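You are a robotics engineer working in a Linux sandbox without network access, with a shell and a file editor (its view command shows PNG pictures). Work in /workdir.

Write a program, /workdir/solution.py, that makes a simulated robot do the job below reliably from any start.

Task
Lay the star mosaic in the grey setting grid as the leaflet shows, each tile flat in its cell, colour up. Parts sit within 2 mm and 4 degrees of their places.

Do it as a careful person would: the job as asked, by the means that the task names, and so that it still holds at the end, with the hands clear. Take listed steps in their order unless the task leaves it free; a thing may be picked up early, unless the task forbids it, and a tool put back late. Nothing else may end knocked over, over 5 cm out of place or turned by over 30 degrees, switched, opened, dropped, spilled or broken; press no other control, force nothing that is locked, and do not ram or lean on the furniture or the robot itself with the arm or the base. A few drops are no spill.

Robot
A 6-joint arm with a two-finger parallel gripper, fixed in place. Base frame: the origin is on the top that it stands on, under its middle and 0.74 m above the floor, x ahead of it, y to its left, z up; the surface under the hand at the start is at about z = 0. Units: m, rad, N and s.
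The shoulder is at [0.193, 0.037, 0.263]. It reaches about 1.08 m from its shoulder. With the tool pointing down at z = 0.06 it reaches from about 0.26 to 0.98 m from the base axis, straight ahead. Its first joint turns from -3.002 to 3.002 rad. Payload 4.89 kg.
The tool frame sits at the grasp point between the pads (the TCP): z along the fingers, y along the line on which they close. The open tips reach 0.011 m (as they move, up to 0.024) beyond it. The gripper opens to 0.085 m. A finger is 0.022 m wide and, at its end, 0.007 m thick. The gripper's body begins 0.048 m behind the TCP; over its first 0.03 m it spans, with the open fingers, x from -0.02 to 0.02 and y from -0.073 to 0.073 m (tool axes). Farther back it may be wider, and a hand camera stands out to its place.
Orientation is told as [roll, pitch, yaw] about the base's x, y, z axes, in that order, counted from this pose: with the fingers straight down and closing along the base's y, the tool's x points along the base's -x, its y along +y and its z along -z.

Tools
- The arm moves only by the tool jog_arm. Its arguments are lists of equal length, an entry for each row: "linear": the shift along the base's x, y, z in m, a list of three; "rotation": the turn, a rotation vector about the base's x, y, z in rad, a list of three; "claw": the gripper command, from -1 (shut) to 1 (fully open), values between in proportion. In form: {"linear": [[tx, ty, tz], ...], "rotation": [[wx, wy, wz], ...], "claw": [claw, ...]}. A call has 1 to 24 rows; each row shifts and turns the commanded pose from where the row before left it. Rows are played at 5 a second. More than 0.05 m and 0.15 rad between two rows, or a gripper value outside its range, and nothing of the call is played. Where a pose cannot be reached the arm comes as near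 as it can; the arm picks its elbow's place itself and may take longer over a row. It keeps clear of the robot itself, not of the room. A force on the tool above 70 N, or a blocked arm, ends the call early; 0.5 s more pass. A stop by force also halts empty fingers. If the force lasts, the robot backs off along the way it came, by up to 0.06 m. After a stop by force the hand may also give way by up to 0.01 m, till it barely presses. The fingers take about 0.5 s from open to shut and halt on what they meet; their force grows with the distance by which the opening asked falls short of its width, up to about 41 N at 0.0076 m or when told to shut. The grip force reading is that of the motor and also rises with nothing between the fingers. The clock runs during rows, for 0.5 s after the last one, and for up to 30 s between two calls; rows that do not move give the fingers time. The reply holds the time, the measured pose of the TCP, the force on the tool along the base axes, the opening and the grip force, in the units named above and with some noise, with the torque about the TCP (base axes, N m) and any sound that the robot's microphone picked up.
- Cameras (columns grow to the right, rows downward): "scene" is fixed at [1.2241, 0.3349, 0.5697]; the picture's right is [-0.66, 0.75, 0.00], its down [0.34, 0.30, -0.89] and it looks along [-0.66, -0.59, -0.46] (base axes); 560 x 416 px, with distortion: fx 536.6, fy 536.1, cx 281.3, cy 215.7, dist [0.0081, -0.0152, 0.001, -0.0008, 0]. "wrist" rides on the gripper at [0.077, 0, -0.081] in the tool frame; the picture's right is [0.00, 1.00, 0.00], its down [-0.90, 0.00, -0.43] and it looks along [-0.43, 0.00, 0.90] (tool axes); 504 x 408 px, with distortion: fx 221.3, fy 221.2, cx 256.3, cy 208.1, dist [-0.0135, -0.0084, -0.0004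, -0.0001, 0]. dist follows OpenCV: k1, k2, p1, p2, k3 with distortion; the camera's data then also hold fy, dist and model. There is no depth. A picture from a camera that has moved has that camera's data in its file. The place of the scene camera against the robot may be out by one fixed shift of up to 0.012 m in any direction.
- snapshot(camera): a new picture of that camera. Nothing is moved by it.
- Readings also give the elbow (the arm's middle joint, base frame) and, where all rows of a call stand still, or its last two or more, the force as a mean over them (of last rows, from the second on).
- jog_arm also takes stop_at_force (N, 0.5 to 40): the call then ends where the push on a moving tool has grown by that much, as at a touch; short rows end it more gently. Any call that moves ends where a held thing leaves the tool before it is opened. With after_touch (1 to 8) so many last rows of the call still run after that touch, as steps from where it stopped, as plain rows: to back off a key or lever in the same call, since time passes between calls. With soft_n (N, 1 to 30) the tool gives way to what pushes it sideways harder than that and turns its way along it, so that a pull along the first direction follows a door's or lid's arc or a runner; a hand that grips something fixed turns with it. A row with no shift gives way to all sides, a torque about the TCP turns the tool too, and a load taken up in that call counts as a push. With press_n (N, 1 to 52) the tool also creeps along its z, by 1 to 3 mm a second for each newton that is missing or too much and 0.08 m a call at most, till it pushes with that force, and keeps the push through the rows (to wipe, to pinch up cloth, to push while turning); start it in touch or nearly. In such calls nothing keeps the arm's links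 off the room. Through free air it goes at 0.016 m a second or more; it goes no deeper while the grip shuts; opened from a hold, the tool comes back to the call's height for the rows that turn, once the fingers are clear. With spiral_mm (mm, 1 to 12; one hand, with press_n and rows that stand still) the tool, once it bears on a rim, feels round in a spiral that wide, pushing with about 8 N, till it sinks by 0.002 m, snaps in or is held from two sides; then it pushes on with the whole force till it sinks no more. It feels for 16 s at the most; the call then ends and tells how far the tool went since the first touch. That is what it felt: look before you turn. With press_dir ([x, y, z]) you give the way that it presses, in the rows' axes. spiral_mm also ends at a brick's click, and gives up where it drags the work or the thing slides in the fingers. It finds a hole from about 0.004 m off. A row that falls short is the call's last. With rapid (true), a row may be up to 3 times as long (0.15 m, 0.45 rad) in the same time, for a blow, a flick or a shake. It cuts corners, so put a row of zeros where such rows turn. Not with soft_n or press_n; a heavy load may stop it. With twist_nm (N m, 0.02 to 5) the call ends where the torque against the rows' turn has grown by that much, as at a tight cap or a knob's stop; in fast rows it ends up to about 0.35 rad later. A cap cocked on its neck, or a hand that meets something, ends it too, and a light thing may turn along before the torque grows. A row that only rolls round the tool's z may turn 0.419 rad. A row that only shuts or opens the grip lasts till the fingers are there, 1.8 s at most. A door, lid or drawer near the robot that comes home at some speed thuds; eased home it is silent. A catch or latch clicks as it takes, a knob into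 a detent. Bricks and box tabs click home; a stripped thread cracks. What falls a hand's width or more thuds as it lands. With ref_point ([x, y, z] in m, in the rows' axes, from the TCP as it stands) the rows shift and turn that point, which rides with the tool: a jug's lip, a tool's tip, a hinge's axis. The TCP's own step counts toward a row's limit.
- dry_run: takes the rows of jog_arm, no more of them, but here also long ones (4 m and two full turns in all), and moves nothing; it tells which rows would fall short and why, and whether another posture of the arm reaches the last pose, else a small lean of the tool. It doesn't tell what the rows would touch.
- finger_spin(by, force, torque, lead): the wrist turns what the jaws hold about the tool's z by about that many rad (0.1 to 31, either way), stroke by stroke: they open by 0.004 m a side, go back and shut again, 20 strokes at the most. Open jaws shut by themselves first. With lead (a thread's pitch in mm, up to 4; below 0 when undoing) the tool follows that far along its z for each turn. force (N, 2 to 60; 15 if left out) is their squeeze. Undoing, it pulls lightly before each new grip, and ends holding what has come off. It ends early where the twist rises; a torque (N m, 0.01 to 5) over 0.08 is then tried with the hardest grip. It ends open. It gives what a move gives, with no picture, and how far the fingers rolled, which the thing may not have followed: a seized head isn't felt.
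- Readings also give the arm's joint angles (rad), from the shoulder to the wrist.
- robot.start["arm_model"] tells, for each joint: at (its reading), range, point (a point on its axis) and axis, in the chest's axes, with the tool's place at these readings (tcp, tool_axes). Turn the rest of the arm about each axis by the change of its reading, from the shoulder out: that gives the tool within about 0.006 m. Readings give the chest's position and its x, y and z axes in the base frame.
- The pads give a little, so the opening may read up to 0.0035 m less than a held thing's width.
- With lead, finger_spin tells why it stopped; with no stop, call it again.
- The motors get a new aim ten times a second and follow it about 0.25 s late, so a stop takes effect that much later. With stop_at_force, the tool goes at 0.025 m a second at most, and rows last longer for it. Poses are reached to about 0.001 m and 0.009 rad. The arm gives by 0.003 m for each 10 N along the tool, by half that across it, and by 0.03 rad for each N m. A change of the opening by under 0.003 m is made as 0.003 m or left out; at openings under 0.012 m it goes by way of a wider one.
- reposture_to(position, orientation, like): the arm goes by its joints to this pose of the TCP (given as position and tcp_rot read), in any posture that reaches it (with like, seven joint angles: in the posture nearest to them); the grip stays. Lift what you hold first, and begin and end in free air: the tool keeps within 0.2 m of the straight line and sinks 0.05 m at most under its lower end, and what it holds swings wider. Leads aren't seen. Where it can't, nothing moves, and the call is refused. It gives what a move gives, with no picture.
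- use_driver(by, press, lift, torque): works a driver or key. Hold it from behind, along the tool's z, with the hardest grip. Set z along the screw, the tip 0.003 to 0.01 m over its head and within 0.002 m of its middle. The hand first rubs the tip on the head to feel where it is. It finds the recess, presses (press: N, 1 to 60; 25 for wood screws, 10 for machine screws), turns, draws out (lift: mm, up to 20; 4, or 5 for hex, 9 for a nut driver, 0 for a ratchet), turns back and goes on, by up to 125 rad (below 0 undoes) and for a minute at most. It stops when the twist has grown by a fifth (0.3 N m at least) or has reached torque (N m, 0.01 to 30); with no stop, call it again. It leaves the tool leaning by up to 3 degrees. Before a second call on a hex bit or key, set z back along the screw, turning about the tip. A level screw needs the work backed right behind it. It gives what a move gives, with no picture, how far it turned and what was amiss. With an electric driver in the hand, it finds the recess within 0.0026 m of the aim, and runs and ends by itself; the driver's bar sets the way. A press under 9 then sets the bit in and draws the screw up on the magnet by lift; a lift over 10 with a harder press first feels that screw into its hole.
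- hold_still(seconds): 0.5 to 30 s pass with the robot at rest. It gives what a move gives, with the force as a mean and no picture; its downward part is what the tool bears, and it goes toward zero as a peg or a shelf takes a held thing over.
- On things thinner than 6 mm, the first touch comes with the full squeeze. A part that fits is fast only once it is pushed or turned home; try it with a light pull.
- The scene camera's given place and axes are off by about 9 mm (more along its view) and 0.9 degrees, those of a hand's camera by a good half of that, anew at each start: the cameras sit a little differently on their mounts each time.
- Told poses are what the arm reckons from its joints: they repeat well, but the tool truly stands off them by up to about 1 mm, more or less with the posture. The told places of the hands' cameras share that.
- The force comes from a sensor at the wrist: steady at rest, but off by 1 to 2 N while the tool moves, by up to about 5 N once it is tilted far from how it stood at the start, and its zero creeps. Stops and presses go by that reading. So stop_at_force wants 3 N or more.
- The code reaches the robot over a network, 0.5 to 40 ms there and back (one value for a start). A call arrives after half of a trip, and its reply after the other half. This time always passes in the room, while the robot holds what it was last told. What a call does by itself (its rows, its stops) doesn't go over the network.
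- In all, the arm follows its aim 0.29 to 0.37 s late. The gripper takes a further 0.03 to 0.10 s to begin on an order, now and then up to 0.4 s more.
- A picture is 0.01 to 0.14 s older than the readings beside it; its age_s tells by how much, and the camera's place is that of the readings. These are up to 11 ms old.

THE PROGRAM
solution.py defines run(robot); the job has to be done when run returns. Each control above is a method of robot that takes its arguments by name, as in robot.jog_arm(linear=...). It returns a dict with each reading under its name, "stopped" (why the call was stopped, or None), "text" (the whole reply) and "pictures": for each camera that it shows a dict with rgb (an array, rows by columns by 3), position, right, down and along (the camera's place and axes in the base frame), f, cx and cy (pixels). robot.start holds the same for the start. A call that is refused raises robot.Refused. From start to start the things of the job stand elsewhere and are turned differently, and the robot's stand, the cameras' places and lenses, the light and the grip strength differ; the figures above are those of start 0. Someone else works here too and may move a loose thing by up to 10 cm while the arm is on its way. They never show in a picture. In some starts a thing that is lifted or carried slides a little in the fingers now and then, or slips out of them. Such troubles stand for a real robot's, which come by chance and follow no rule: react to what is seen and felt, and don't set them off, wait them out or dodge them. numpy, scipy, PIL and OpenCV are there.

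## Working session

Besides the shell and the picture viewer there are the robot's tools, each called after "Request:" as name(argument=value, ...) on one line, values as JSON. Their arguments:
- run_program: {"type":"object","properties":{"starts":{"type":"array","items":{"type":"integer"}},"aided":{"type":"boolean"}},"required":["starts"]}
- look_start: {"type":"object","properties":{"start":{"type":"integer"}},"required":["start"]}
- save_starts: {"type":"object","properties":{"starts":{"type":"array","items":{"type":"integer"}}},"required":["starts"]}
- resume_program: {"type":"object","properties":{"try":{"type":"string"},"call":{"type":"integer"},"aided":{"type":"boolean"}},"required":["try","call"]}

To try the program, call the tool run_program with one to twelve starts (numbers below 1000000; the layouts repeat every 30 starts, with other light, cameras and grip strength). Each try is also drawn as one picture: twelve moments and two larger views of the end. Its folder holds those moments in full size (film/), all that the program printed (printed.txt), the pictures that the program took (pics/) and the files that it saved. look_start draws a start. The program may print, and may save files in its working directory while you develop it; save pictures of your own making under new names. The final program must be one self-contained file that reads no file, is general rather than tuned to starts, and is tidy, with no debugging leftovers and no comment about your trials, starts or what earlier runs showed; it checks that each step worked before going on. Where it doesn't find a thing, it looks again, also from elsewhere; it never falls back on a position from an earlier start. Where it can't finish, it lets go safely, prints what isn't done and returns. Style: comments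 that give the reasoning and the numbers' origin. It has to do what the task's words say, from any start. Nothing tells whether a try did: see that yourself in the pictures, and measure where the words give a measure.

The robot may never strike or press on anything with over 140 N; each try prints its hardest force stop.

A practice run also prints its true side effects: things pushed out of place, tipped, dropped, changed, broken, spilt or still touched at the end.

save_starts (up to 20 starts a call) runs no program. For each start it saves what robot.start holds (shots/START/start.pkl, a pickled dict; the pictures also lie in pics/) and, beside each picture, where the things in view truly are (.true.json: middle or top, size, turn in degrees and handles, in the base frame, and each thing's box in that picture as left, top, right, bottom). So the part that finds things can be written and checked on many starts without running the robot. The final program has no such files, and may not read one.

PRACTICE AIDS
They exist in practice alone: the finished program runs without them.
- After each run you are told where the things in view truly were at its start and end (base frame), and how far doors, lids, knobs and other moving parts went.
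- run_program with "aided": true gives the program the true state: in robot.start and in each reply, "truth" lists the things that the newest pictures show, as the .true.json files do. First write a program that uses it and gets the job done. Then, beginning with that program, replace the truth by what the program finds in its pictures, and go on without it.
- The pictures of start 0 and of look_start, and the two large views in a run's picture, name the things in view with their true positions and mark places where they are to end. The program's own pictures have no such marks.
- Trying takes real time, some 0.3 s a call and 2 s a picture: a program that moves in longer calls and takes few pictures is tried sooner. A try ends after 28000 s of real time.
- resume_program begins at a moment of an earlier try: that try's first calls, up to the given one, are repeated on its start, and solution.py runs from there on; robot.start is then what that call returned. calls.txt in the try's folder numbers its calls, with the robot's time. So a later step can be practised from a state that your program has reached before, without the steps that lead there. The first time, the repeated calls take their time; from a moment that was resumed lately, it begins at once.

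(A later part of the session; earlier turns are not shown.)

```bash
cd /workdir; cat parts/70_scene.py
```

```text
# ---------------------------------------------------------------- looking round
# Leans of the tool for a look, as turns about the line from the robot's column and across it.
# A negative turn across the line points the tool outward, which adds to the reach.
LEANS = [(0, 0), (0, -0.3), (0, 0.3), (0.3, 0), (-0.3, 0),
         (0, -0.6), (0, 0.6), (0.6, 0), (-0.6, 0), (0.45, 0.45), (-0.45, 0.45),
         (0, -0.85), (0, 0.85), (0.35, 0.78), (-0.35, 0.78), (0.6, 0.6), (-0.6, 0.6)]
ROOM_STEP = 0.005
HIGH_LOOK = 0.52            # from this far the whole hand stays above the leaflet's top


def sight_pose(point, distance, axes):
    """The tool's pose that shows `point` in the middle of what the fingers leave free of the
    picture, 0.25 rad from the tool's axis."""
    sight = distance * np.array([-np.sin(0.25), 0, np.cos(0.25)])
    return Pose(axes, point - axes @ (sight + CAMERA_ON_TOOL.p))


class Scene:
    """What is known of the table, and the looks that find it out."""

    def __init__(self, arm):
        self.arm = arm
        self.grid = self.leaflet = None
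        self.floor = FLOOR_Z    # the height of the grid's floor
        self.boards = []        # their corners
        self.laid = []          # (kind, number of the cell)
        self.tiles = []
        self.surveys = []
        self.screens = robot_solids(arm.kinematics.shoulder)[:3]   # they hide the table

    def cell(self, kind, index):
        return self.grid @ kind.cells[index]

    def free_cells(self, kind):
        return [index for index in range(4) if (kind, index) not in self.laid]

    def cell_near(self, tile):
        """The number of the free cell that this tile misses by less than 8 mm, or None."""
        for index in self.free_cells(tile.kind):
            cell = self.cell(tile.kind, index)
            over = Pose(levelled(tile.pose).R, at_height(tile.pose.p, cell.p[2]))
            if tile.kind.apart(over, cell) < 0.008 and tile.pose.p[2] < cell.p[2] + 0.012:
                return index
        return None

    def laid_solids(self, only=None):
        return [self.cell(kind, index)(kind.solid) for kind, index in self.laid
                if only in (None, kind)]

    def hidden(self, view, kind):
        """The pixels in which no loose tile of this kind is to be sought."""
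        return grown(view.hand, 2) | view.outline(self.screens + self.laid_solids(kind), 1)

    def tool_axes(self, point, yaws=None, leans=LEANS):
        """Ways to hold the tool over this point: upright first, and with the least turn."""
        if yaws is None:
            yaws = self.arm.aim.yaw + np.radians([180, 225, 135, 270, 90, 315, 45, 0])
        return [turn(turn_z(self.arm.bearing(point)) @ at_height(lean, 0)) @ turn_z(yaw) @ TOOL_DOWN
                for lean, yaw in itertools.product(leans, yaws)]

    def look_at(self, point, distance, yaws=None, leans=LEANS, wanted=None):
        """A view of `point` from the first pose that can be reached and whose line of sight,
        back from the point, is `wanted`; or None."""
        arm = self.arm
        opening = None if len(arm.load) else MAX_OPENING
        postures = [OUTWARD] if arm.posture == OUTWARD else [INWARD] + [OUTWARD] * (not len(arm.load))
        outline = arm.outline(arm.opening)
        # The robot's slab overhangs the table. Sights that pass it with 12 mm to spare go first.
        for margin, axes in itertools.product((0.012, 0), self.tool_axes(point, yaws, leans)):
            pose = sight_pose(point, distance, axes)
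            passing = clearance(np.linspace(point, pose(CAMERA_ON_TOOL.p), 80), [fence(SLAB, 0)])
            if pose(outline)[:, 2].min() < TRAVEL_Z or passing < margin:
                continue
            if wanted and not wanted(unit(pose(CAMERA_ON_TOOL.p) - point)):
                continue
            if any(arm.travel(pose, posture, opening) for posture in postures):
                return arm.look()
        return None

    def lookouts(self, first, further=()):
        """The point `first`, then points that cover all that the arm can reach, nearest first."""
        points = [at_height(self.arm.kinematics.shoulder, 0) + radius * turn_z(bearing)[:, 0]
                  for radius, step in ((0.38, 0.8), (0.78, 0.45))
                  for bearing in step * np.arange(-4, 5) if abs(bearing) < 1.9] + list(further)
        return [at_height(first, 0)] + sorted(points, key=lambda p: np.linalg.norm(p - first))

    def find_grid(self):
        """Seek the grid from the lookouts, at first or after it has been moved."""
        for point in self.lookouts(np.array([0.45, -0.15, 0]) if self.grid is None else self.grid.p):
            view = self.look_at(point, HIGH_LOOK, leans=LEANS[:2])
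            grid = view and search_grid(view, self.laid, np.radians(np.arange(0, 90, 3)))
            if grid is None:
                continue
            if self.grid is not None:
                # Keep the cells' numbers: of the four quarter turns take the nearest.
                twist = turn_of(grid.R @ self.grid.R.T)[2]
                grid = Pose(turn_z(wrap(twist, np.pi / 2)) @ self.grid.R, grid.p)
            if self.refit_grid(view, grid, [], (5, 3, 2), 0.01):
                return view
        raise Stuck("the grid is not to be seen")

    def refit_grid(self, view, grid, solids, reaches, spread):
        """Measure the grid anew in this view, near `grid`. Returns whether it was there."""
        grid = Pose(grid.R, at_height(grid.p, self.floor))
        laid = [(grid @ kind.cells[index])(kind.solid) for kind, index in self.laid]
        hidden = view.hand | view.outline(laid + solids + self.screens)
        grid, share, count = refine_grid(view, grid, hidden, reaches, spread)
        if share < 0.5 or count < 25:
            return False
        self.grid = grid
        return True

    def check_grid(self, view, solids=()):
        """Whether this close view shows the grid where it was; if not, it is sought anew."""
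        if self.refit_grid(view, self.grid, list(solids), (5, 2.5, 1.5), 0.003):
            return True
        dbg("  GRID LOST")  #DEV
        self.find_grid()
        return False

    def find_leaflet(self, views):
        """Find the leaflet, which stands beside the grid and faces it, to 3 cm."""
        guesses = [[*(self.grid.p + away * turn_z(bearing)[:, 1])[:2], bearing + skew]
                   for bearing in np.radians(np.arange(0, 360, 5))
                   for away in (0.16, 0.2, 0.24, 0.28, 0.32) for skew in (-0.3, 0, 0.3)]
        for point in self.lookouts(self.grid.p)[1:5]:
            pose, score = fit_sheet(views, paper, LEAFLET, LEAFLET_LEAN, guesses, 0.012)
            if score > 0.36:
                break
            views += filter(None, [self.look_at(point, HIGH_LOOK, leans=LEANS[:2])])
        self.set_leaflet(pose, 0.03)

    def set_leaflet(self, pose, margin):
        """Its stand fills the space behind it."""
        self.leaflet, sheet = pose, pose(LEAFLET)
        behind = at_height(sheet[2:], 0) - 0.06 * unit(at_height(pose.R[:, 2], 0))
        self.screens[3:] = [np.vstack([sheet, behind])]
        self.arm.fences[4:] = [fence(self.screens[3], margin)]

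    def calibrate(self):
        """Find the camera's mount from views of the empty grid all round, some leaning.
        Returns these views."""
        arm, views = self.arm, []
        yaws = arm.bearing(self.grid.p) + np.linspace(-2.9, 2.3, 7)
        for number, yaw in enumerate(yaws if arm.joints[5] > 0 else yaws[::-1]):
            views += filter(None, [self.look_at(self.grid.p, 0.23, [yaw],
                                                np.roll(LEANS[:5], -number, 0))])
        if len(views) < 3:
            raise Trouble("the grid cannot be seen from enough sides")
        mount, grid, share = calibrate(views, self.grid, arm.mount)
        dbg("calibrated", len(views), "%.2f" % share)  #DEV
        if share < 0.75:
            raise Trouble("the views of the grid do not agree")
        arm.mount, self.grid, self.floor = mount, grid, grid.p[2]
        arm.gains = arm.gains * white_balance(views, self.grid)
        return views

    @property
    def base(self):
        """The grid as a solid, from the table to the top of its ribs."""
        span = (-WOOD_HALF, WOOD_HALF)
        return self.grid(box(span, span, (-FLOOR_Z, RIB_HIGH)))

    def over_grid(self, point, margin=0.0):
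        return np.abs(self.grid.inverse()(point)[:2]).max() < WOOD_HALF + margin

    def highest_rest(self, point):
        """The highest level on which a loose tile can rest at this point."""
        return FLOOR_Z + TILE_THICK if self.over_grid(point, 0.04) else BOARD_THICK

    def spots(self, view, hidden, kind, centre, half, any_side=False):
        """The patches of this colour that are seen steeply enough and are within reach; with
        `any_side` also grey ones, but none on the grid, which is grey itself."""
        image, least = (view.bodies(kind), 0.75) if any_side else (view.likeness(kind), kind.least)
        spots = [spot for spot in tile_spots(view, image, least, hidden, centre, half)
                 if np.linalg.norm(view.rise(spot[0])) < 2.2 and np.linalg.norm(spot[0]) < 1.2]
        if any_side:
            return [spot for spot in spots if not self.over_grid(spot[0], 0.005)]
        if kind.tint is None:
            # A white tile on the grid has to stand out from its grey floor, by a sixth or more.
            corners = [cell.p * [1, 1, 0] for cell in KINDS[3].cells]
            pixels = view.project(self.grid(np.array(corners)))
            columns, rows = np.int32(pixels[view.shows(pixels, hidden)]).T
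            levels = cv2.blur(view.likeness(kind), (5, 5))[rows, columns]
            floor = np.median(levels) if len(levels) else np.inf
            spots = [(point, floor - 0.1 if self.over_grid(point) else low, high)
                     for point, low, high in spots
                     if high > floor + 0.15 or not self.over_grid(point)]
        return spots

    def enter(self, tile):
        """Put a tile on the list, in place of what was known less surely of the same one."""
        known = [other for other in self.tiles if other.kind is tile.kind and other is not tile
                 and (other.covers(tile.pose.p) or tile.covers(other.pose.p))]
        if all(tile.trust >= other.trust for other in known):
            tile.failures = max(other.failures for other in known + [tile])
            self.tiles = [other for other in self.tiles if other not in known + [tile]] + [tile]

    def note_tiles(self, view, kinds, centre, half, any_side=False):
        """Enter the tiles whose faces this view shows, taking them as flat for now. White ones,
        whose faces look grey when they lean, are also sought by their whole outline, and so
        are the others with `any_side`."""
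        for kind in kinds:
            hidden, found = self.hidden(view, kind), []
            for spot in self.spots(view, hidden, kind, centre, half):
                point, low, high = spot
                if any(tile.covers(point) for tile in found):
                    continue
                pose, score = guess_tile(view, hidden, kind, spot, (0.0,), self.highest_rest(point))
                pose, fit = refine_tile([view], [hidden], kind, pose, LYING / 2, (2, 1.5))
                trust = score * (0.2 + 0.7 * fit) * min(1, (high - low) / 0.6)
                # The grey sides of other tiles get a trust of up to a third as white faces.
                if score > 0.35 and (kind.tint is not None or trust > (0.3 if self.over_grid(point) else 0.5)):
                    found.append(Tile(kind, levelled(pose), trust))
            if any_side or kind.tint is None:
                for point, *_ in self.spots(view, hidden, kind, centre, half, True)[:16]:
                    if not any(tile.covers(point) for tile in found + self.tiles):
                        pose = measure_body([view], [hidden], kind, point, BOARD_THICK)
                        found += [Tile(kind, pose, 0.51)] if pose else []
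            for tile in found:
                self.enter(tile)

    def measure(self, tile, views):
        """Measure the tile in the last view and as many before it as show it. If it has been
        moved, take the nearest of its kind. Returns the number of views that agree on it."""
        kind = tile.kind
        hiddens = [self.hidden(view, kind) for view in views]
        # Off the grid, a white face that fits less than well is better judged by its body.
        least_fit = 0.85 if kind.tint is None and not self.over_grid(tile.pose.p) else 0.6
        if tile.trust == 1 and (len(views) > 1 or self.over_grid(tile.pose.p)):
            pose, fit, count = settle_tile(views, hiddens, kind, tile.pose)
            dbg("   follow %.2f" % fit, count, "tilt %.0f" % np.degrees(pose.tilt))  #DEV
            if fit > max(0.8, least_fit):
                tile.pose = pose
                return count
        others = [other for other in self.tiles if other is not tile and other.trust > 0.5]
        tries = [(np.linalg.norm(spot[0] - tile.pose.p) + 0.03 * any_side, any_side, spot)
                 for any_side in (False, True)
                 for spot in self.spots(views[-1], hiddens[-1], kind, tile.pose.p, 0.16, any_side)
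                 if tile.covers(spot[0]) or not any(other.covers(spot[0]) for other in others
                                                    if any_side or other.kind is kind)]
        for _, any_side, spot in sorted(tries, key=lambda entry: entry[0])[:5]:
            highest = self.highest_rest(spot[0])
            if any_side:
                # Views from before the tile was found elsewhere may not show it.
                showing = [(view, hidden) for view, hidden in zip(views, hiddens)
                           if view is views[-1] or view.shows(view.project(spot[0][None]), hidden, 20)[0]]
                pose, count = measure_body(*zip(*showing), kind, spot[0], highest), len(showing)
            else:
                pose, count = measure_face(views, hiddens, kind, spot, highest, least_fit)
            if pose:
                tile.pose, tile.trust = pose, 1.0
                self.enter(tile)
                return count
        return 0

    def survey(self):
        """Look over the boards, which lie on either side of the grid, along the leaflet."""
        self.boards = []
        for side in (1, -1):
            point = at_height(self.grid.p + side * 0.3 * self.leaflet.R[:, 0], 0)
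            view = self.look_at(point, 0.45)
            if view:
                self.surveys.append(view)
                self.note_tiles(view, KINDS, point, 0.42)
                guesses = [(point + shift)[:2].tolist() + [self.leaflet.yaw]
                           for shift in box(*[np.linspace(-0.16, 0.16, 21)] * 2, (0,))]
                pose, score = fit_sheet([view], wood, BOARD, np.eye(3), guesses, 0.005,
                                        self.screens + [self.base])
                dbg("board %.2f" % score, np.round(pose.p[:2], 3))  #DEV
                self.boards += [pose(BOARD)] if score > 0.25 else []

    def measure_leaflet(self, views):
        """With the calibrated camera the leaflet is found to 5 mm."""
        guess = [*self.leaflet.p[:2], self.leaflet.yaw]
        self.set_leaflet(fit_sheet(views, paper, LEAFLET, LEAFLET_LEAN, [guess], 0.003)[0], 0.008)

    def solids(self, without=None):
        """The grid, the laid tiles and those of the loose ones that are surely there."""
        return [self.base] + self.laid_solids() + [
            tile.solid for tile in self.tiles if tile is not without and tile.trust > 0.5]

    def ways_out(self, tile):
        """Shifts that slide this tile into the open, the best first. It is kept from running
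        into anything, and from going up onto a board."""
        middle, shoulder = tile.solid.mean(0), self.arm.kinematics.shoulder
        rim = at_height(np.vstack([tile.solid, tile.pose(tile.kind.rim[::2])]), 0)
        shifts = np.array([[length * turn_z(heading)[:, 0] for length in np.arange(0, 0.25, 0.01)]
                           for heading in self.grid.yaw + np.radians(np.arange(0, 360, 7.5))])
        blocked, room = 0, 0.05
        for number, solid in enumerate(self.boards + self.solids(tile) + self.screens):
            planes = fence(prism(solid, -1, 1), 0)
            if solid[:, 2].max() < middle[2] + 0.004 and clearance(middle[None], [planes]) < 0:
                continue        # the tile lies on this one
            gaps = ((shifts[:, :, None] + rim) @ planes[:, :3].T + planes[:, 3]).max(3).min(2)
            # The pose is 2 mm unsure, and what overlaps from the start does no harm.
            blocked = np.maximum(blocked, np.minimum(gaps[:, :1], 0) - 0.002 - gaps)
            room = np.minimum(room, gaps + 0.04 * (number < len(self.boards)))
        reach = np.linalg.norm((middle + shifts - shoulder)[..., :2], axis=2)
        chance = np.random.default_rng(tile.failures).random((len(shifts), 1))
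        costs = (8 * np.maximum.accumulate(blocked, 1) - room + 0.12 * np.linalg.norm(shifts, axis=2)
                 + 0.3 * np.maximum(np.abs(reach - 0.5) - 0.25, 0) + 0.003 * tile.failures * chance)
        # One shift for each heading, of 2 cm or more.
        best = 2 + costs[:, 2:].argmin(1)
        order = np.argsort(costs[np.arange(len(best)), best])
        return shifts[order, best[order]]

    def room(self):
        """A lattice of points on the table, and how far each is from anything but bare wood."""
        free = False
        for view in self.surveys:
            hidden = view.hand | view.outline(self.screens, 4)
            rgb, valid, world = view.from_above(cv2.GaussianBlur(view.rgb, (0, 0), 1.5), hidden,
                                                self.grid.p, 0.6, ROOM_STEP, 0.0)
            # Table and wood are brown, unlike the floor of the room; any edge shows in the hue.
            hue = rgb / (rgb.sum(2, keepdims=True) + 25)
            uneven = cv2.morphologyEx(hue, cv2.MORPH_GRADIENT, np.ones((3, 3))).max(2) > 0.02
            free = free | valid & ~uneven & (hue[..., 0] - hue[..., 1] > 0.035)
        free = np.uint8(free & (np.abs(self.grid.inverse()(world)[..., :2]).max(2) > WOOD_HALF))
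        for tile in self.tiles:
            if tile.trust > 0.3:
                corners = (tile.solid - world[0, 0])[:, :2] / ROOM_STEP
                cv2.fillConvexPoly(free, cv2.convexHull(np.int32(np.rint(corners))), 0)
        free[[0, -1]] = free[:, [0, -1]] = 0
        return world, ROOM_STEP * cv2.distanceTransform(free, cv2.DIST_L2, 5)

    def free_places(self, rim, start):
        """Points and turns at which a shape with this rim has 20 mm of room all round, which
        the fingers need. They lie well inside the upright tool's reach of 0.28 to 0.94 m from
        the robot's column, and come in the order of the detour between `start` and the grid."""
        world, room = self.room()
        points = world[::5, ::5].reshape(-1, 3)
        reach = np.linalg.norm((points - self.arm.kinematics.shoulder)[:, :2], axis=1)
        points = points[(reach > 0.36) & (reach < 0.82)]
        detour = (np.linalg.norm(points - start, axis=1)
                  + 1.2 * np.linalg.norm(points - self.grid.p, axis=1))
        places = []
        for yaw in np.radians(np.arange(-180, 180, 30)):
            at = np.float32((points[:, None] + rim @ turn_z(yaw).T - world[0, 0]) / ROOM_STEP)
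            least = cv2.remap(room, at[..., 0], at[..., 1], cv2.INTER_LINEAR).min(1)
            # Up to 15 mm more room is worth a detour.
            costs = detour + 0.03 * abs(yaw) - 10 * np.minimum(least, 0.035)
            places += [(costs[k], points[k], yaw) for k in np.flatnonzero(least > 0.02)]
        return [place[1:] for place in sorted(places, key=lambda place: place[0])]
```

```bash
cd /workdir; sed -n 1,300p parts/80_job.py
```

```text
# ---------------------------------------------------------------- the job
STAND_OFF = 0.065           # from here the camera has the whole tile ahead of the fingers
HOVER = TILE_THICK + 0.005  # a tile this far over its seat clears its neighbours
PATIENCE = 20               # rounds in a row without a tile laid before giving up


class Job:
    """Picks the tiles and sets them. `tile`, `grasp` and `held` tell what is in the hand."""

    def __init__(self, robot):
        self.arm = Arm(robot)
        self.scene = Scene(self.arm)
        self.tile = self.grasp = self.held = None
        self.seated = None      # the level at which the finger tips meet a laid tile
        self.barred = []        # poses and postures for setting that the robot has declined
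        self.last_seen = {}     # for each kind, where a search for it begins
        self.looks = 0          # looks for a missing tile since the last one was laid

    def prepare(self, start):
        arm, scene = self.arm, self.scene
        views = [View(start["pictures"]["scene"], start),
                 View(start["pictures"]["wrist"], start, arm.mount)]
        arm.move([Pose(arm.pose.R, at_height(arm.pose.p, max(arm.pose.p[2], 0.38)))])
        views.append(scene.find_grid())
        scene.find_leaflet(views)
        for tries_left in (2, 1, 0):
            try:
                views = scene.calibrate()
                self.gauge_fingers()
                break
            except Trouble as trouble:
                dbg("TROUBLE", trouble)  #DEV
                if not tries_left:
                    raise Stuck(trouble)
                arm.rise()
                scene.find_grid()
        scene.survey()
        scene.measure_leaflet(views + scene.surveys)
        dbg("mount", np.round(arm.mount, 4), np.round(scene.grid.p, 4), np.round(turn_of(scene.grid.R), 4))  #DEV
        dbg([[round(float(t.trust), 2) for t in scene.tiles if t.kind is k] for k in KINDS])  #DEV

    def gauge_fingers(self):
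        """Views alone leave the camera's height over the finger tips unsure by a millimetre.
        Settle it by both seeing and touching the floor of a square cell."""
        arm, scene = self.arm, self.scene
        for cell, grip in itertools.product(KINDS[3].cells, KINDS[3].grips):
            floor = Pose((cell @ grip.frame).R, at_height(cell.p, 0))
            tool = scene.grid @ floor @ tool_at(TOOL_DOWN, np.zeros(3), PROBE_OPENING)
            if not arm.travel(tool.shifted(0.045 * UP), OUTWARD, PROBE_OPENING, [tool]):
                continue
            if scene.refit_grid(arm.look(), scene.grid, [], (3, 2, 1.5), 0.003):
                level = self.feel_level((scene.grid @ floor).p, 0.005)
                error = level - (scene.grid @ floor).p[2]
                dbg("gauge %.2f level %.1f" % (1000 * error, 1000 * level))  #DEV
                arm.move([tool.shifted(0.045 * UP)], step=0.02)
                # A rib would be 4 mm too high, the wooden base 5 mm too low.
                if abs(error) > 0.002 or not scene.refit_grid(arm.look(), scene.grid, [], (3, 2, 1.5), 0.003):
                    raise Trouble("the grid is not where it was seen")
                arm.mount[3:] -= error * CAMERA_ON_TOOL.R[2]
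                scene.floor, self.seated = level, level + TILE_THICK
                return
        raise Trouble("the floor of the grid cannot be touched")

    def feel_level(self, point, depth):
        """The height at which the closed finger tips meet something, down to `depth` under
        this point. The tool is upright and near by."""
        arm = self.arm
        tool = tool_at(arm.aim.R, point, PROBE_OPENING)
        # The tips reach farther as they close, so they first get 9 mm over the point.
        above = Pose(tool.R, at_height(tool.p, max(arm.aim.p[2], tool.p[2] + 0.009)))
        if np.linalg.norm(above.p - arm.aim.p) > 0.002:
            arm.move([Pose(tool.R, at_height(arm.aim.p, above.p[2])), above], step=0.02)
        if above.p[2] < tool.p[2] + 0.03:
            arm.grip(PROBE_OPENING)
        if not arm.feel(tool.shifted(-depth * UP), PROBE_OPENING, depth + 0.007):
            raise Trouble("nothing is to be felt where a face should be")
        return arm.pose.p[2] - tip_reach(PROBE_OPENING)

    # ------------------------------------------------------------ picking
    def settings(self, kind, held, width, posture):
        """The ways to set a tile that is held so, by the arm's model, the handiest first:
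        (number of the cell, the tile's pose in the grid's frame)."""
        arm, ways = self.arm, []
        outline = np.vstack([arm.outline(width), held(kind.solid)])
        for index, same in itertools.product(self.scene.free_cells(kind), kind.alike):
            seat = kind.cells[index] @ same
            tool = self.scene.grid @ seat @ held.inverse()
            if any(side == posture and np.linalg.norm(tool.p - pose.p) < 0.01
                   and np.linalg.norm(turn_of(tool.R @ pose.R.T)) < 0.2
                   for pose, side in self.barred):
                continue
            joints = [arm.clear_joints(pose, posture, outline)
                      for pose in (tool, tool.shifted(0.04 * UP))]
            if joints[0] is not None and joints[1] is not None:
                ways.append((abs(joints[0][5] - arm.joints[5]), index, seat))
        return [way[1:] for way in sorted(ways, key=lambda way: way[0])]

    def setting_grasps(self, kind, posture):
        return [grasp for grasp in upright_grasps(kind)
                if self.settings(kind, grasp.held, grasp.width, posture)]

    def plans(self, tile):
        """Grasps and postures for this tile, the best first. Each failure changes the choice."""
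        arm = self.arm
        if tile.flat and tile.failures % 3 < 2:
            for posture in (arm.posture, -arm.posture):
                grasps = sorted(self.setting_grasps(tile.kind, posture),
                                key=lambda grasp: -np.trace((tile.pose @ grasp.tool).R @ arm.aim.R.T))
                yield from ((grasp, posture) for grasp in np.roll(grasps, -tile.failures))
        random = np.random.default_rng(tile.failures)
        grasps = sorted(fetching_grasps(tile),
                        key=lambda grasp: grasp.cost + 0.2 * tile.failures * random.random())
        yield from ((grasp, posture) for posture in (OUTWARD, INWARD) for grasp in grasps)

    def stand_over(self, tile):
        """Go to where the best grasp that is free and in reach begins. Returns it, or None."""
        arm = self.arm
        # A neighbour may have been moved; in the end only touch can rule a grasp out.
        solids = self.scene.solids(tile)[:None if tile.failures % 6 < 4 else 1 + len(self.scene.laid)]
        clutter = [fence(solid, 0.001) for solid in solids]
        for grasp, posture in self.plans(tile):
            tool = tile.pose @ grasp.tool
            shallow = tool.shifted(min(0, 0.002 - grasp.give) * tool.R[:, 2])
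            fingers = shallow(tip_points(grasp.width, grasp.opening))
            rest = tool(np.vstack(hand_boxes(grasp.opening)[2:] + [HAND_BULK]))
            if clearance(np.vstack([fingers, rest]), clutter) < 0 or rest[:, 2].min() < 0.014:
                continue
            if arm.travel(tool.shifted(-STAND_OFF * tool.R[:, 2]), posture, grasp.opening, [tool]):
                return grasp
        return None

    def study(self, tile):
        """Look at the tile from close by till its pose is sure. One view will do for a flat
        tile whose height is going to be felt; else it takes two from different sides.
        Returns the last view, or None if the tile is gone."""
        arm, scene, views, count = self.arm, self.scene, [], 0
        grasp = self.stand_over(tile)
        simple = grasp and grasp.upright and not tile.failures
        view = arm.look() if grasp else scene.look_at(tile.pose.p, 0.2)
        for _ in range(4):
            if view is None:
                break
            views.append(view)
            expected = tile.pose.p
            count = scene.measure(tile, views[-3:])
            if count and np.linalg.norm(tile.pose.p - expected) > 0.03:
                views, count = views[-1:], 1
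            elif count > 1 or count and simple and tile.flat and not scene.over_grid(tile.pose.p):
                break
            taken = np.array([unit(view.camera.p - tile.pose.p) for view in views])
            face = tile.pose.R[:, 2] if count else UP
            view = (scene.look_at(tile.pose.p, 0.2, wanted=lambda sight:
                                  (taken @ sight).max() < 0.9 and sight @ face > 0.45)
                    or scene.look_at(tile.pose.p, 0.2,
                                     wanted=lambda sight: (taken @ sight).max() < 0.96))
        return views[-1] if count else None

    def pressing_poses(self, tile, clutter):
        """Free poses of the tool in which the lowest edge of its closed tips is on the tile."""
        arm, tips = self.arm, tip_points(0, 0)
        outline = arm.outline(0)
        for axes, top in itertools.product(self.scene.tool_axes(tile.pose.p), tile.tops()):
            weights = np.exp(-tips @ axes[2] / 0.001)
            tool = Pose(axes, top - axes @ (weights @ tips) / weights.sum())
            if (clearance(tool(outline), arm.fences) > 0 and tool(HAND_BULK)[:, 2].min() > 0.014
                    and clearance(tool(outline), clutter) > 0):
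                yield tool

    def drag(self, tile):
        """Slide a tile that is hard to get at into the open, with the finger tips on top."""
        arm, scene = self.arm, self.scene
        tile.failures += 1
        clutter = [fence(solid, 0.001) for solid in scene.solids(tile)]
        tools = list(itertools.islice(self.pressing_poses(tile, clutter), 150))
        for shift, tool in itertools.product(scene.ways_out(tile)[:8], tools):
            above = tool.shifted(0.008 * UP)
            if clearance(tool.shifted(shift)(HAND_BULK), clutter) > 0 and any(
                    arm.travel(above.shifted(-0.05 * tool.R[:, 2]), posture, 0,
                               [above, tool, tool.shifted(shift)])
                    for posture in (arm.posture, -arm.posture)):
                break
        else:
            raise Trouble(f"a {tile.kind.name} cannot be reached")
        # The face lies no lower than that of a tile on the table.
        depth = np.clip(tool(tip_points(0, 0))[:, 2].min() - 0.012, 0.004, 0.016)
        if not (arm.feel(above) or arm.feel(tool.shifted(-depth * UP), slow=0.024)):
            raise Trouble(f"the {tile.kind.name} is not to be felt")
        level = arm.pose(tip_points(0, 0))[:, 2].min()
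        if scene.over_grid(tool.p, PAD_HALF) and abs(level - scene.floor + WOOD_BELOW) < 0.001:
            raise Trouble("the fingers have met the base of the grid")
        # The arm gives 3 mm to 10 N, so this presses with about 5 N; the pads grip better
        # than the table does. A stop at 7 N is too weak to move the grid.
        start = arm.aim.shifted(-0.0015 * UP)
        arm.move([start])
        dbg("  drag", np.round(1000 * shift), "tilt %.0f" % np.degrees(tool.tilt), "touch %.1f level %.1f" % (1000 * (arm.pose.p[2] - tool.p[2]), 1000 * level), arm.force)  #DEV
        stopped = arm.play(arm.rows([start, start.shifted(shift)], 0.006), stop_at_force=7)
        dbg("  dragged", stopped, np.round(1000 * (arm.pose.p - start.p)), arm.force)  #DEV
        tile.pose = tile.pose.shifted(at_height(arm.pose.p - start.p, 0))
        arm.rise()

    def pick(self, tile, grasp, view):
        """Take the tile that `view` showed, from where this grasp begins, and lift it."""
        arm, scene, kind = self.arm, self.scene, tile.kind
        tile.failures += 1
        if grasp.upright:
            # A picture tells the height only roughly, and with it the place along its ray.
            # No face lies lower than that of a tile on the table.
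            seen = tile.pose.p[2]
            error = self.feel_level(tile.pose.p, np.clip(seen - 0.013, 0.004, 0.016)) - seen
            pose, fit = refine_tile([view], [scene.hidden(view, kind)], kind,
                                    tile.pose.shifted(error * view.rise(tile.pose.p)),
                                    LYING * [1, 1, 1, 1, 1, 0.001], (2.5, 1.5))
            dbg("  felt %.1f top %.1f fit %.2f" % (1000 * error, 1000 * (seen + error), fit))  #DEV
            if fit < 0.5:
                raise Trouble(f"the {kind.name} is not at the height at which it was seen")
            tile.pose = levelled(pose)
            arm.move([(tile.pose @ grasp.tool).shifted((PINCH + 0.004) * UP)], grasp.opening)
        tool = tile.pose @ grasp.tool
        if arm.feel(tool, slow=0.02):
            # The tips go 1.5 mm farther as they close, so the tool makes room for that.
            if (tool.p - arm.pose.p) @ tool.R[:, 2] > grasp.give:
                raise Trouble(f"a finger met something beside the {kind.name}")
            arm.move([arm.aim.shifted(-0.0015 * tool.R[:, 2])])
        # Asking for 9 mm less than the width gives the full squeeze.
        arm.grip(grasp.width - 0.009)
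        dbg("  grip", "up" * grasp.upright, arm.posture, "cost %.2f" % grasp.cost, arm.opening, arm.reading["grip_force"], np.round(1000 * (tool.inverse() @ arm.pose).p, 1), "tilt %.0f" % np.degrees(tool.tilt))  #DEV
        if abs(arm.opening - grasp.width) > (0.002 if grasp.upright else 0.007):
            raise Trouble(f"the fingers did not close on the sides of the {kind.name}")
        # The pads centre the tile between them; along them it stays where it was.
        missed = (arm.pose.inverse() @ tile.pose).p - grasp.tool.inverse().p
        self.tile, self.grasp = tile, grasp
        scene.tiles.remove(tile)
        self.hold(grasp.held.shifted(missed * [1, 0, 1]))
        arm.rise(0.004)
        self.check_grip()

    def hold(self, held):
        """A tile is carried just over the others, so that it lands gently if it slips. It
        still clears them by 5 mm if it sags by 0.1 rad."""
        arm, kind, self.held = self.arm, self.tile.kind, held
        arm.load, arm.level = np.zeros((0, 3)), TRAVEL_Z
        if held:
            highest = max(self.seated, np.vstack(self.scene.solids())[:, 2].max())
            arm.load, arm.level = held(kind.solid), highest + 0.005 + 0.1 * kind.radius

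    def gripping(self):
        return self.arm.opening > self.arm.asked + 0.003 and self.arm.reading["grip_force"] > 8

    def check_grip(self):
        if not self.gripping():
            raise Trouble(f"the {self.tile.kind.name} has slipped out of the fingers")

    def let_go(self):
        """Open the fingers; the tile is then a loose one again, about where it was held."""
        self.tile.pose, self.tile.failures = levelled(self.arm.pose @ self.held), 0
        self.scene.enter(self.tile)
        self.hold(None)
        self.arm.grip(self.arm.opening + 0.006)

    # ------------------------------------------------------------ setting
    def measure_held(self, view):
        """Measure the tile in the hand. Returns whether it is still held well for setting."""
        kind, hidden = self.tile.kind, grown(view.hand, 2)
        # Touch gave its height in the fingers and the pads give its turn. If it has slid
        # since, then along the pads and round the line on which they close.
        in_tool = np.kron(np.eye(2), self.held.R)
        (firm, firm_fit), (loose, loose_fit) = (
            refine_tile([view], [hidden], kind, view.tool @ self.held, np.diag(spread) @ in_tool, reaches)
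            for spread, reaches in (((0.005, 0.005, 0.008, 0.0015, 0.0015, 0.0002), (5, 2.5, 1.5)),
                                    ((0.005, 0.1, 0.008, 0.003, 0.0015, 0.003), (8, 5, 2.5, 1.5))))
        d, e = (view.tool @ self.held).inverse() @ firm, firm.inverse() @ loose  #DEV
        dbg("  held %.2f" % firm_fit, np.round(d.p * 1000, 2), "%.1f" % (1000 * turn_of(d.R)[2]), "loose %.2f" % loose_fit, np.round(self.held.R @ e.p * 1000, 1), np.round(np.degrees(self.held.R @ turn_of(e.R)), 1))  #DEV
        pose, fit = (loose, loose_fit) if loose_fit > firm_fit + 0.12 else (firm, firm_fit)
        self.hold(view.tool.inverse() @ pose)
        return fit > 0.5 and self.held.tilt < np.radians(8)

    def hover(self):
        """Bring the held tile over a free cell. Returns the cell's number and the tile's pose
        in it, or None if the tile, as it is held, cannot be brought to any."""
        arm = self.arm
        for index, seat in self.settings(self.tile.kind, self.held, self.grasp.width, arm.posture):
            tool = self.scene.grid @ seat @ self.held.inverse()
            if arm.travel(tool.shifted(HOVER * UP), arm.posture, None, [tool]):
                self.check_grip()
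                return index, seat
            self.barred.append((tool, arm.posture))
        return None

    def set_down(self):
        """Let the held tile go into a free cell. Returns the cell's number, or None if the
        tile has to be taken anew for that."""
        arm, scene = self.arm, self.scene
        for _ in range(3):
            setting = self.hover()
            if setting is None:
                return None
            index, seat = setting
            view = arm.look()
```

```bash
cd /workdir; sed -n 300,560p parts/80_job.py; cat dev_record.py; cat exp6.py; cat t_nb.py; cat tset.py
```

```text
            view = arm.look()
            if not self.measure_held(view):
                return None
            before = scene.grid @ seat  #DEV
            if not scene.check_grid(view, [view.tool(arm.load)]):
                continue
            dbg("  cell", index, np.round(1000 * ((scene.grid @ seat).p - before.p), 2))  #DEV
            tool = scene.grid @ seat @ self.held.inverse()
            tool = self.inject(tool)  #DEV
            arm.move([tool.shifted((HOVER - 0.002) * UP)])
            touched = arm.feel(tool.shifted(-0.001 * UP), slow=HOVER)
            self.check_grip()
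            dbg("  stop", touched, np.round(1000 * (arm.pose.p - tool.p), 2), "%.1f" % (1000 * turn_of(arm.pose.R @ tool.R.T)[2]))  #DEV
            # The finger tips have to get down to the neighbours' faces at least.
            if arm.pose.p[2] - tip_reach(arm.opening) < self.seated + 0.0025:
                self.let_go()
                return index
            arm.move([tool.shifted(HOVER * UP)], step=0.02)
        return None

    def inject(self, tool):  #DEV
        return tool  #DEV

    def lies_flat(self, kind, index):
        """Feel whether a tile lies flat in this cell: one that rests on a rib is at least
        2 mm too high in its middle. The tool is upright and near by."""
        middle = at_height(self.scene.cell(kind, index).p, self.seated)
        raised = self.feel_level(middle, 0.004) - self.seated
        dbg("  SEAT %.1f" % (1000 * raised), "RAISED" * int(raised > .001))  #DEV
        self.arm.rise()
        return -0.002 < raised < 0.001

    def confirm(self, tile, index):
        if not self.lies_flat(tile.kind, index):
            raise Trouble(f"the {tile.kind.name} does not lie flat in its cell")
        self.scene.tiles.remove(tile)
        self.scene.laid.append((tile.kind, index))
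        self.looks = 0

    def reach_over(self, kind, pose):
        """Bring the closed fingers upright over a tile that lies flat in this pose."""
        arm = self.arm
        for posture, grip in itertools.product((arm.posture, -arm.posture), kind.grips):
            tool = tool_at((pose @ grip.frame).R @ TOOL_DOWN, pose.p, PROBE_OPENING)
            if arm.travel(tool.shifted(0.04 * UP), posture, PROBE_OPENING, [tool]):
                return
        raise Trouble(f"the {kind.name} cannot be reached")

    def push_home(self, tile, index, view):
        """Slide a tile that lies just beside its cell into it, with the finger tips on its face."""
        arm, scene, kind = self.arm, self.scene, tile.kind
        tile.failures += 1
        if not scene.check_grid(view, [tile.solid]):
            raise Trouble("the grid has been moved")
        lying = levelled(tile.pose)
        seat = max((scene.cell(kind, index) @ same for same in kind.alike),
                   key=lambda seat: np.trace(seat.R @ lying.R.T))
        self.reach_over(kind, lying)
        level = self.feel_level(lying.p, lying.p[2] - self.seated + 0.004)
        if level < self.seated + 0.001:
            return
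        # The tips, 11 mm to each side, meet a leaning face above its middle. It is the
        # tile's back that has to come over the cell.
        error = level - 0.011 * tile.pose.tilt - lying.p[2]
        back = tile.pose(-TILE_THICK * UP) + error * view.rise(lying.p)
        shift = at_height(seat.p - back, 0)
        twist = turn_of(seat.R @ lying.R.T)[2]
        dbg("  push", np.round(1000 * shift, 1), "%.1f deg" % np.degrees(twist), "level %.1f" % (1000 * (level - self.seated)))  #DEV
        # The arm and the pads give by about a millimetre before the tile follows.
        target = Pose(turn_z(twist) @ arm.aim.R, arm.aim.p + shift + 0.001 * unit(shift))
        arm.play(np.vstack([np.zeros((4, 6)), arm.rows([arm.aim, target], 0.001, 0.02)]), press_n=8)

    # ------------------------------------------------------------ parking
    def park(self):
        """Lay the held tile down flat on a free spot from which it can be taken upright."""
        arm, scene, kind = self.arm, self.scene, self.tile.kind
        grasps = [(grasp, posture, arm.outline(grasp.opening))
                  for posture in (OUTWARD, INWARD) for grasp in self.setting_grasps(kind, posture)]

        def handy(pose):
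            """Whether it can be taken upright from this pose, even if it comes to lie 3 cm off."""
            tools = ((pose @ grasp.tool, posture, outline) for grasp, posture, outline in grasps)
            return not grasps or any(all(
                arm.clear_joints(tool.shifted(off), posture, outline) is not None
                for off in box((-0.02, 0.02), (-0.02, 0.02), (STAND_OFF,)))
                for tool, posture, outline in tools)

        axes = resting_turn(kind, self.held, self.grasp.width)[0]
        axes = turn_z(turn_of(arm.aim.R @ axes.T)[2]) @ axes
        solid = arm.load @ axes.T
        foot = at_height(solid.mean(0), solid[:, 2].min())
        lying = levelled(Pose(axes, -foot) @ self.held)
        clutter, uneven = [fence(solid, 0.001) for solid in scene.solids()], []
        for point, yaw in scene.free_places(lying(np.vstack([kind.rim, kind.corners])), arm.pose.p):
            tool = Pose(turn_z(yaw) @ axes, point - turn_z(yaw) @ foot)
            if (any(np.linalg.norm(point - other) < 0.06 for other in uneven + [self.tile.pose.p])
                    or clearance(tool(arm.outline(arm.opening + 0.006)), clutter) < 0
                    or not handy(flat_pose(point, yaw) @ lying)
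                    or not arm.travel(tool.shifted(arm.level * UP), arm.posture, None,
                                      [tool, tool.shifted(-0.04 * tool.R[:, 2])])):
                continue
            self.check_grip()
            touched = arm.feel(tool.shifted(-0.008 * UP), slow=0.025)
            self.check_grip()
            dbg("  park", np.round(point, 3), touched, "%.1f" % (1000 * (arm.pose.p[2] - tool.p[2])))  #DEV
            if touched and arm.pose.p[2] < tool.p[2] + BOARD_THICK + 0.006 + 0.01 * len(uneven):
                self.let_go()
                arm.grip(arm.opening + 0.008)
                arm.rise()
                return
            uneven.append(point)
            arm.move([tool.shifted(arm.level * UP)])
        scene.survey()
        raise Trouble(f"there is no place to put the {kind.name} down")

    # ------------------------------------------------------------ the whole
    def choose(self, kind):
        """The next tile of this kind: first one that lies on the grid, else the surest. If none
        is known, go round the lookouts, twice at the most, from where the last one was."""
        scene = self.scene
        lookouts = scene.lookouts(self.last_seen.get(kind, scene.grid.p), UNDER_SLAB)
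        while not (tiles := [tile for tile in scene.tiles if tile.kind is kind]):
            rounds, number = divmod(self.looks, len(lookouts))
            if rounds == 2:
                raise Stuck(f"no further {kind.name} is to be found")
            self.looks += 1
            if view := scene.look_at(lookouts[number], 0.4 - 0.1 * rounds):
                scene.note_tiles(view, [kind], lookouts[number], 0.35, any_side=True)
        return max(tiles, key=lambda tile: tile.trust * (1 + 2 * scene.over_grid(tile.pose.p))
                   - 0.15 * tile.failures)

    def find(self, kind):
        """The next tile of this kind, measured, and the view of it."""
        while True:
            tile = self.choose(kind)
            dbg("%s at %s t=%.0f" % (kind.name, np.round(tile.pose.p, 3), self.arm.reading["t"]), "f%d" % tile.failures, "%.2f" % tile.trust)  #DEV
            if self.looks == 0:
                self.last_seen[kind] = tile.pose.p
            if view := self.study(tile):
                return tile, view
            dbg("  GONE")  #DEV
            self.scene.tiles.remove(tile)

    def lay_one(self, kind):
        tile, view = self.find(kind)
        if tile.failures:
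            self.scene.note_tiles(view, KINDS, tile.pose.p, 0.12)
        index = self.scene.cell_near(tile)
        if index is not None and tile.failures % 4 < 3:
            self.push_home(tile, index, view)
        elif tile.failures % 6 == 2 or not (grasp := self.stand_over(tile)):
            return self.drag(tile)
        else:
            self.pick(tile, grasp, view)
            index = self.set_down() if self.grasp.upright else None
        if index is None:
            self.park()
        else:
            self.confirm(tile, index)

    def recover(self):
        """Make the hand free and clear again. A tile that it has lost is sought under it."""
        arm, scene = self.arm, self.scene
        arm.grip(arm.asked if self.held else arm.opening + 0.006)
        if self.held and not self.gripping():
            place = (arm.pose @ self.held).p
            self.let_go()
            rest = FLOOR_Z + RIB_HIGH if scene.over_grid(place) else BOARD_THICK / 2
            self.tile.pose.p = at_height(place, rest + TILE_THICK)
        arm.rise()
        if self.held:
            self.park()

    def inspect(self):
        """Look at the mosaic. A tile that is not seen in its cell counts as loose again. The
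        dark joints blur the outlines, so one that only seems a little off is first felt."""
        scene = self.scene
        view = scene.look_at(scene.grid.p, 0.23)
        if not (view and scene.check_grid(view)):
            raise Trouble("the mosaic is not to be seen where it was")
        for kind, index in list(scene.laid):
            cell = scene.cell(kind, index)
            pose, fit = refine_tile([view], [grown(view.hand, 2)], kind, cell,
                                    LYING * [1, 1, 0.3, 0.5, 0.5, 0.01], (2.5, 1.5))
            off = cell.inverse() @ pose
            dbg("  inspect %s %d %.2f %.1f %.1f" % (kind.name[0], index, fit, 1000 * np.linalg.norm(off.p), np.degrees(turn_of(off.R)[2])))  #DEV
            # The task allows 2 mm and 4 degrees.
            if fit < 0.3 or np.linalg.norm(off.p) > 0.002 or abs(turn_of(off.R)[2]) > np.radians(4):
                scene.laid.remove((kind, index))
                tile = Tile(kind, cell, 1.0)
                scene.enter(tile)
                if fit >= 0.3:
                    self.reach_over(kind, cell)
                    self.confirm(tile, index)

    def missing(self):
        return [kind for kind in KINDS if self.scene.free_cells(kind)]

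    def lay_all(self):
        """Lay the kinds in the leaflet's order, each one fully before the next."""
        most, idle, troubled = 0, 0, False
        while idle < PATIENCE:
            try:
                if troubled:
                    self.recover()
                    troubled = False
                if self.missing():
                    self.lay_one(self.missing()[0])
                else:
                    self.inspect()
                    if not self.missing():
                        return
            except Trouble as trouble:
                dbg("TROUBLE", trouble)  #DEV
                troubled = True
            except (TypeError, ValueError, IndexError, AttributeError, NameError, cv2.error):  #DEV
                import traceback; dbg("TROUBLE BUG", traceback.format_exc()[-700:]); troubled = True  #DEV
            idle = 0 if len(self.scene.laid) > most else idle + 1
            most = max(most, len(self.scene.laid))
        raise Stuck("trying again does not help")

    def give_up(self):
        """Leave the hand empty and clear: if there is no free spot, a held tile is lowered
        where it is till it rests on something."""
        arm = self.arm
        with contextlib.suppress(Trouble, Stuck, arm.robot.Refused):
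            if self.seated:
                self.recover()
        with contextlib.suppress(Trouble, arm.robot.Refused):
            if self.held:
                drop = arm.aim(arm.load)[:, 2].min()
                arm.feel(arm.aim.shifted(-drop * UP), slow=0.06)
                self.let_go()
            arm.rise()


def run(robot):
    job = Job(robot)
    try:
        job.prepare(robot.start)
        job.lay_all()
        print("The mosaic is laid.")
    except (Stuck, Trouble, robot.Refused) as reason:
        job.give_up()
        print(f"Stopped, as {reason}. Not laid:", ", ".join(
            f"{len(job.scene.free_cells(kind))} x {kind.name}" for kind in job.missing()) or "none")


class Recorder:
    def __init__(s, robot):
        s.r = robot; s.start = robot.start; s.Refused = robot.Refused
        s.f = open("log.pkl", "wb"); s.put(("start", {}, s.strip(robot.start)))
    def put(s, e):
        import pickle
        pickle.dump(e, s.f); s.f.flush()
    def strip(s, r):
        r = dict(r)
        if "pictures" in r:
            r["pictures"] = {k: {**v, "rgb": cv2.imencode(".png", v["rgb"], [cv2.IMWRITE_PNG_COMPRESSION, 1])[1]} for k, v in r["pictures"].items()}
        return r
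    def __getattr__(s, name):
        def call(**kw):
            try:
                r = getattr(s.r, name)(**kw)
            except s.Refused as e:
                s.put((name, kw, {"refused": str(e)})); raise
            s.put((name, kw, s.strip(r)))
            return r
        return call
    def mark(s, *a):
        s.put(("mark", {}, a))
    def save(s):
        s.f.close()


_run = run
def run(robot):
    rec = Recorder(robot)
    try:
        _run(rec)
    finally:
        rec.save()


def dbg(*a):
    with open("dbg.txt", "a") as f:
        print(*a, file=f)


# ---- practice only: let go of tiles on the way, to test the recovery
_move = Arm.move
def _dropping(self, poses, opening=None, step=0.045):
    if not hasattr(self, "rng"):
        self.rng = np.random.default_rng(int(self.robot.start["pictures"]["wrist"]["rgb"].sum()))
    if len(self.load) and step == 0.045 and len(poses) > 3 and self.rng.random() < 0.3:
        rows = self.rows([self.aim] + poses, step)
        k = int(self.rng.integers(0, len(rows) - 2))
        if k and self.play(rows[:k], opening):
            raise Trouble(f"the arm did not get through: {self.reading['stopped']}")
        args = self.arguments(rows[k:k + 3])
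        args["claw"] = args["claw"][:1] + [min(1.0, args["claw"][0] + 0.4)] * (len(args["claw"]) - 1)
        self.note(self.robot.jog_arm(**args))
        self.aim, self.landings = self.pose, 1
        self.grip(self.asked)
        raise Trouble("TEST DROP at %s" % np.round(self.pose.p, 3))
    _move(self, poses, opening, step)
Arm.move = _dropping
import sys,time; from tset import *; from mont import mont; import nb
ims=[]; out=sys.argv[1]
for a in sys.argv[2:]:
    tag,i,*rest=a.split(':'); tag=('021_start'+tag) if len(tag)<4 else tag
    ids=min(studies(tag),key=lambda s:abs(s[0]-int(i)))[:2]; job,t,V=at(tag,ids[-1]); s=job.scene; kind=t.kind
    views=[V[k] for k in ids]; t0=time.process_time()
    maps=[nb.body_map(v,kind,s.hidden(v,kind),s) for v in views]
    hid=s.hidden(views[-1],kind)
    spots=[sp for sp in tile_spots(views[-1],np.ascontiguousarray(maps[-1][...,0]),.75,hid,t.pose.p,.16) if not any(o.covers(sp[0]) for o in s.tiles if o is not t and o.trust>.5 and o.kind is not kind)]
    spots+=s.spots(views[-1],hid,kind,t.pose.p,.16)
    spots.sort(key=lambda sp:np.linalg.norm(sp[0]-t.solid.mean(0)))
    res=[nb.guess_body(views,maps,kind,sp[0],s.highest_rest(sp[0])) for sp in spots[:int(rest[0]) if rest else 1]]
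    if not res: print(a,'no spot'); continue
    pose,sc,best=max(res,key=lambda r:r[1])
    parts=np.mean([nb.body_scores(v,m,kind,pose.R[None],pose.p[None],True) for v,m in zip(views,maps)],0)
    p2,fit,cnt=settle_tile(views,[s.hidden(v,kind) for v in views],kind,pose); s2=np.mean([nb.body_scores(v,m,kind,p2.R[None],p2.p[None]) for v,m in zip(views,maps)])
    txt='%s:%d %.2f t%.0f'%(tag[-3:],ids[0],sc,np.degrees(angle_of(pose.R[2,2])))
    print(txt,kind.name[0],'low %.0f'%(1000*pose(kind.solid)[:,2].min()),np.round(parts,2),'| settle %.2f n%d sc %.2f moved %.1f'%(fit,cnt,s2,1000*kind.apart(pose,p2)),'%.0fs'%(time.process_time()-t0),flush=True)
    for v in views:
        im=crop(v,pose(kind.solid).mean(0),.05 if kind.radius<.05 else .1,156,[(kind,pose,(255,0,255))]); ims.append(im)
    cv2.putText(ims[-2],txt,(2,12),0,.45,(0,255,255),1)
mont(ims,10,out)
import pickle,numpy as np,cv2,grab,lib,functools
from lib import *
lib.dbg=lambda *a:None
import replay
class Lazy:
    def __init__(s,tag):
        s.c=grab.cal(tag); s.d={}; log=replay.load(tag); reading=log[0][2]; s.feels=[]
        for i,(n,kw,r) in enumerate(log):
            if n=='snapshot': s.d[i]=(r,reading)
            elif n!='mark' and 'position' in r: reading=r
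            if n=='jog_arm' and 'stop_at_force' in kw: s.feels.append(i)
    def __iter__(s): return iter(s.d)
    def __getitem__(s,i):
        r,reading=s.d[i]; v=lib.View(replay.unstrip(r)['pictures']['wrist'],reading,s.c['mount'],s.c['gains']); v.t=reading['t']; return v
@functools.lru_cache(1)
def load(tag): return pickle.load(open('/workdir/cal/set_%s.pkl'%tag,'rb')),Lazy(tag),grab.scene(tag)
def at(tag,i):
    S,V,job=load(tag); d=S[i]; s=job.scene; arm=job.arm
    s.grid=Pose(*d['grid']); s.boards=d['boards']; s.laid=[(KINDS[k],n) for k,n in d['laid']]
    s.tiles=[Tile(KINDS[k],Pose(R,p.copy()),t) for k,R,p,t,_ in d['tiles']]
    cur=[t for t,e in zip(s.tiles,d['tiles']) if e[4]]
    arm.note(d['reading']); arm.aim=arm.pose
    return job,(cur[0] if cur else None),V
def studies(tag):
    """lists of snapshot ids"""
    S,V,job=load(tag); out=[]; last=None
    for i in sorted(S):
        c=[e for e in S[i]['tiles'] if e[4]]
        if not c: last=None; continue
        fresh=last is None or any(last<k<i for k in V.feels) or np.linalg.norm(c[0][2]-lp)>.12 or len(out[-1])>=4
        if fresh: out.append([])
        out[-1].append(i); last=i; lp=c[0][2]
    return out
def crop(v,p,size=.075,px=150,draw=()):
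    c=v.project(p[None])[0]; h=max(20,size*221/np.linalg.norm(v.camera.p-p)); k=px/(2*h)
    M=np.array([[k,0,px/2-k*c[0]],[0,k,px/2-k*c[1]]]); im=cv2.warpAffine(np.uint8(np.clip(v.rgb*1.0,0,255))[...,::-1],M,(px,px),flags=cv2.INTER_CUBIC)
    for kind,pose,col in draw:
        q=np.int32((v.project(pose(kind.solid))@M[:,:2].T+M[:,2])*8); n=len(kind.corners)
        cv2.polylines(im,[q[n:]],True,(255,255,255),1,cv2.LINE_AA,3)
        for a in range(n): cv2.line(im,tuple(q[a]),tuple(q[a+n]),(255,255,255),1,cv2.LINE_AA,3)
        cv2.polylines(im,[q[:n]],True,col,1,cv2.LINE_AA,3)
    return im
if __name__=='__main__':
    import sys; from mont import mont
    ims=[]
    for tag in sys.argv[1:]:
        seen=[]
        for ids in studies(tag):
            if len(ids)<2: continue
            job,t,V=at(tag,ids[-1])
            if t.trust<.5: continue
            if t.flat and len(ids)==2 and t.trust==1: continue
            if sum(np.linalg.norm(t.pose.p-p)<.015 and k is t.kind for k,p in seen)>=1: continue
            seen.append((t.kind,t.pose.p))
            im=crop(V[ids[-1]],t.pose.p,.06 if t.kind.radius<.05 else .1,120); cv2.putText(im,'%s:%d+%d%s'%(tag[-3:],ids[0],len(ids),t.kind.name[0]),(2,10),0,.38,(0,255,255),1); ims.append(im)
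    print(len(ims)); mont(ims,13,'v/a.png')
```

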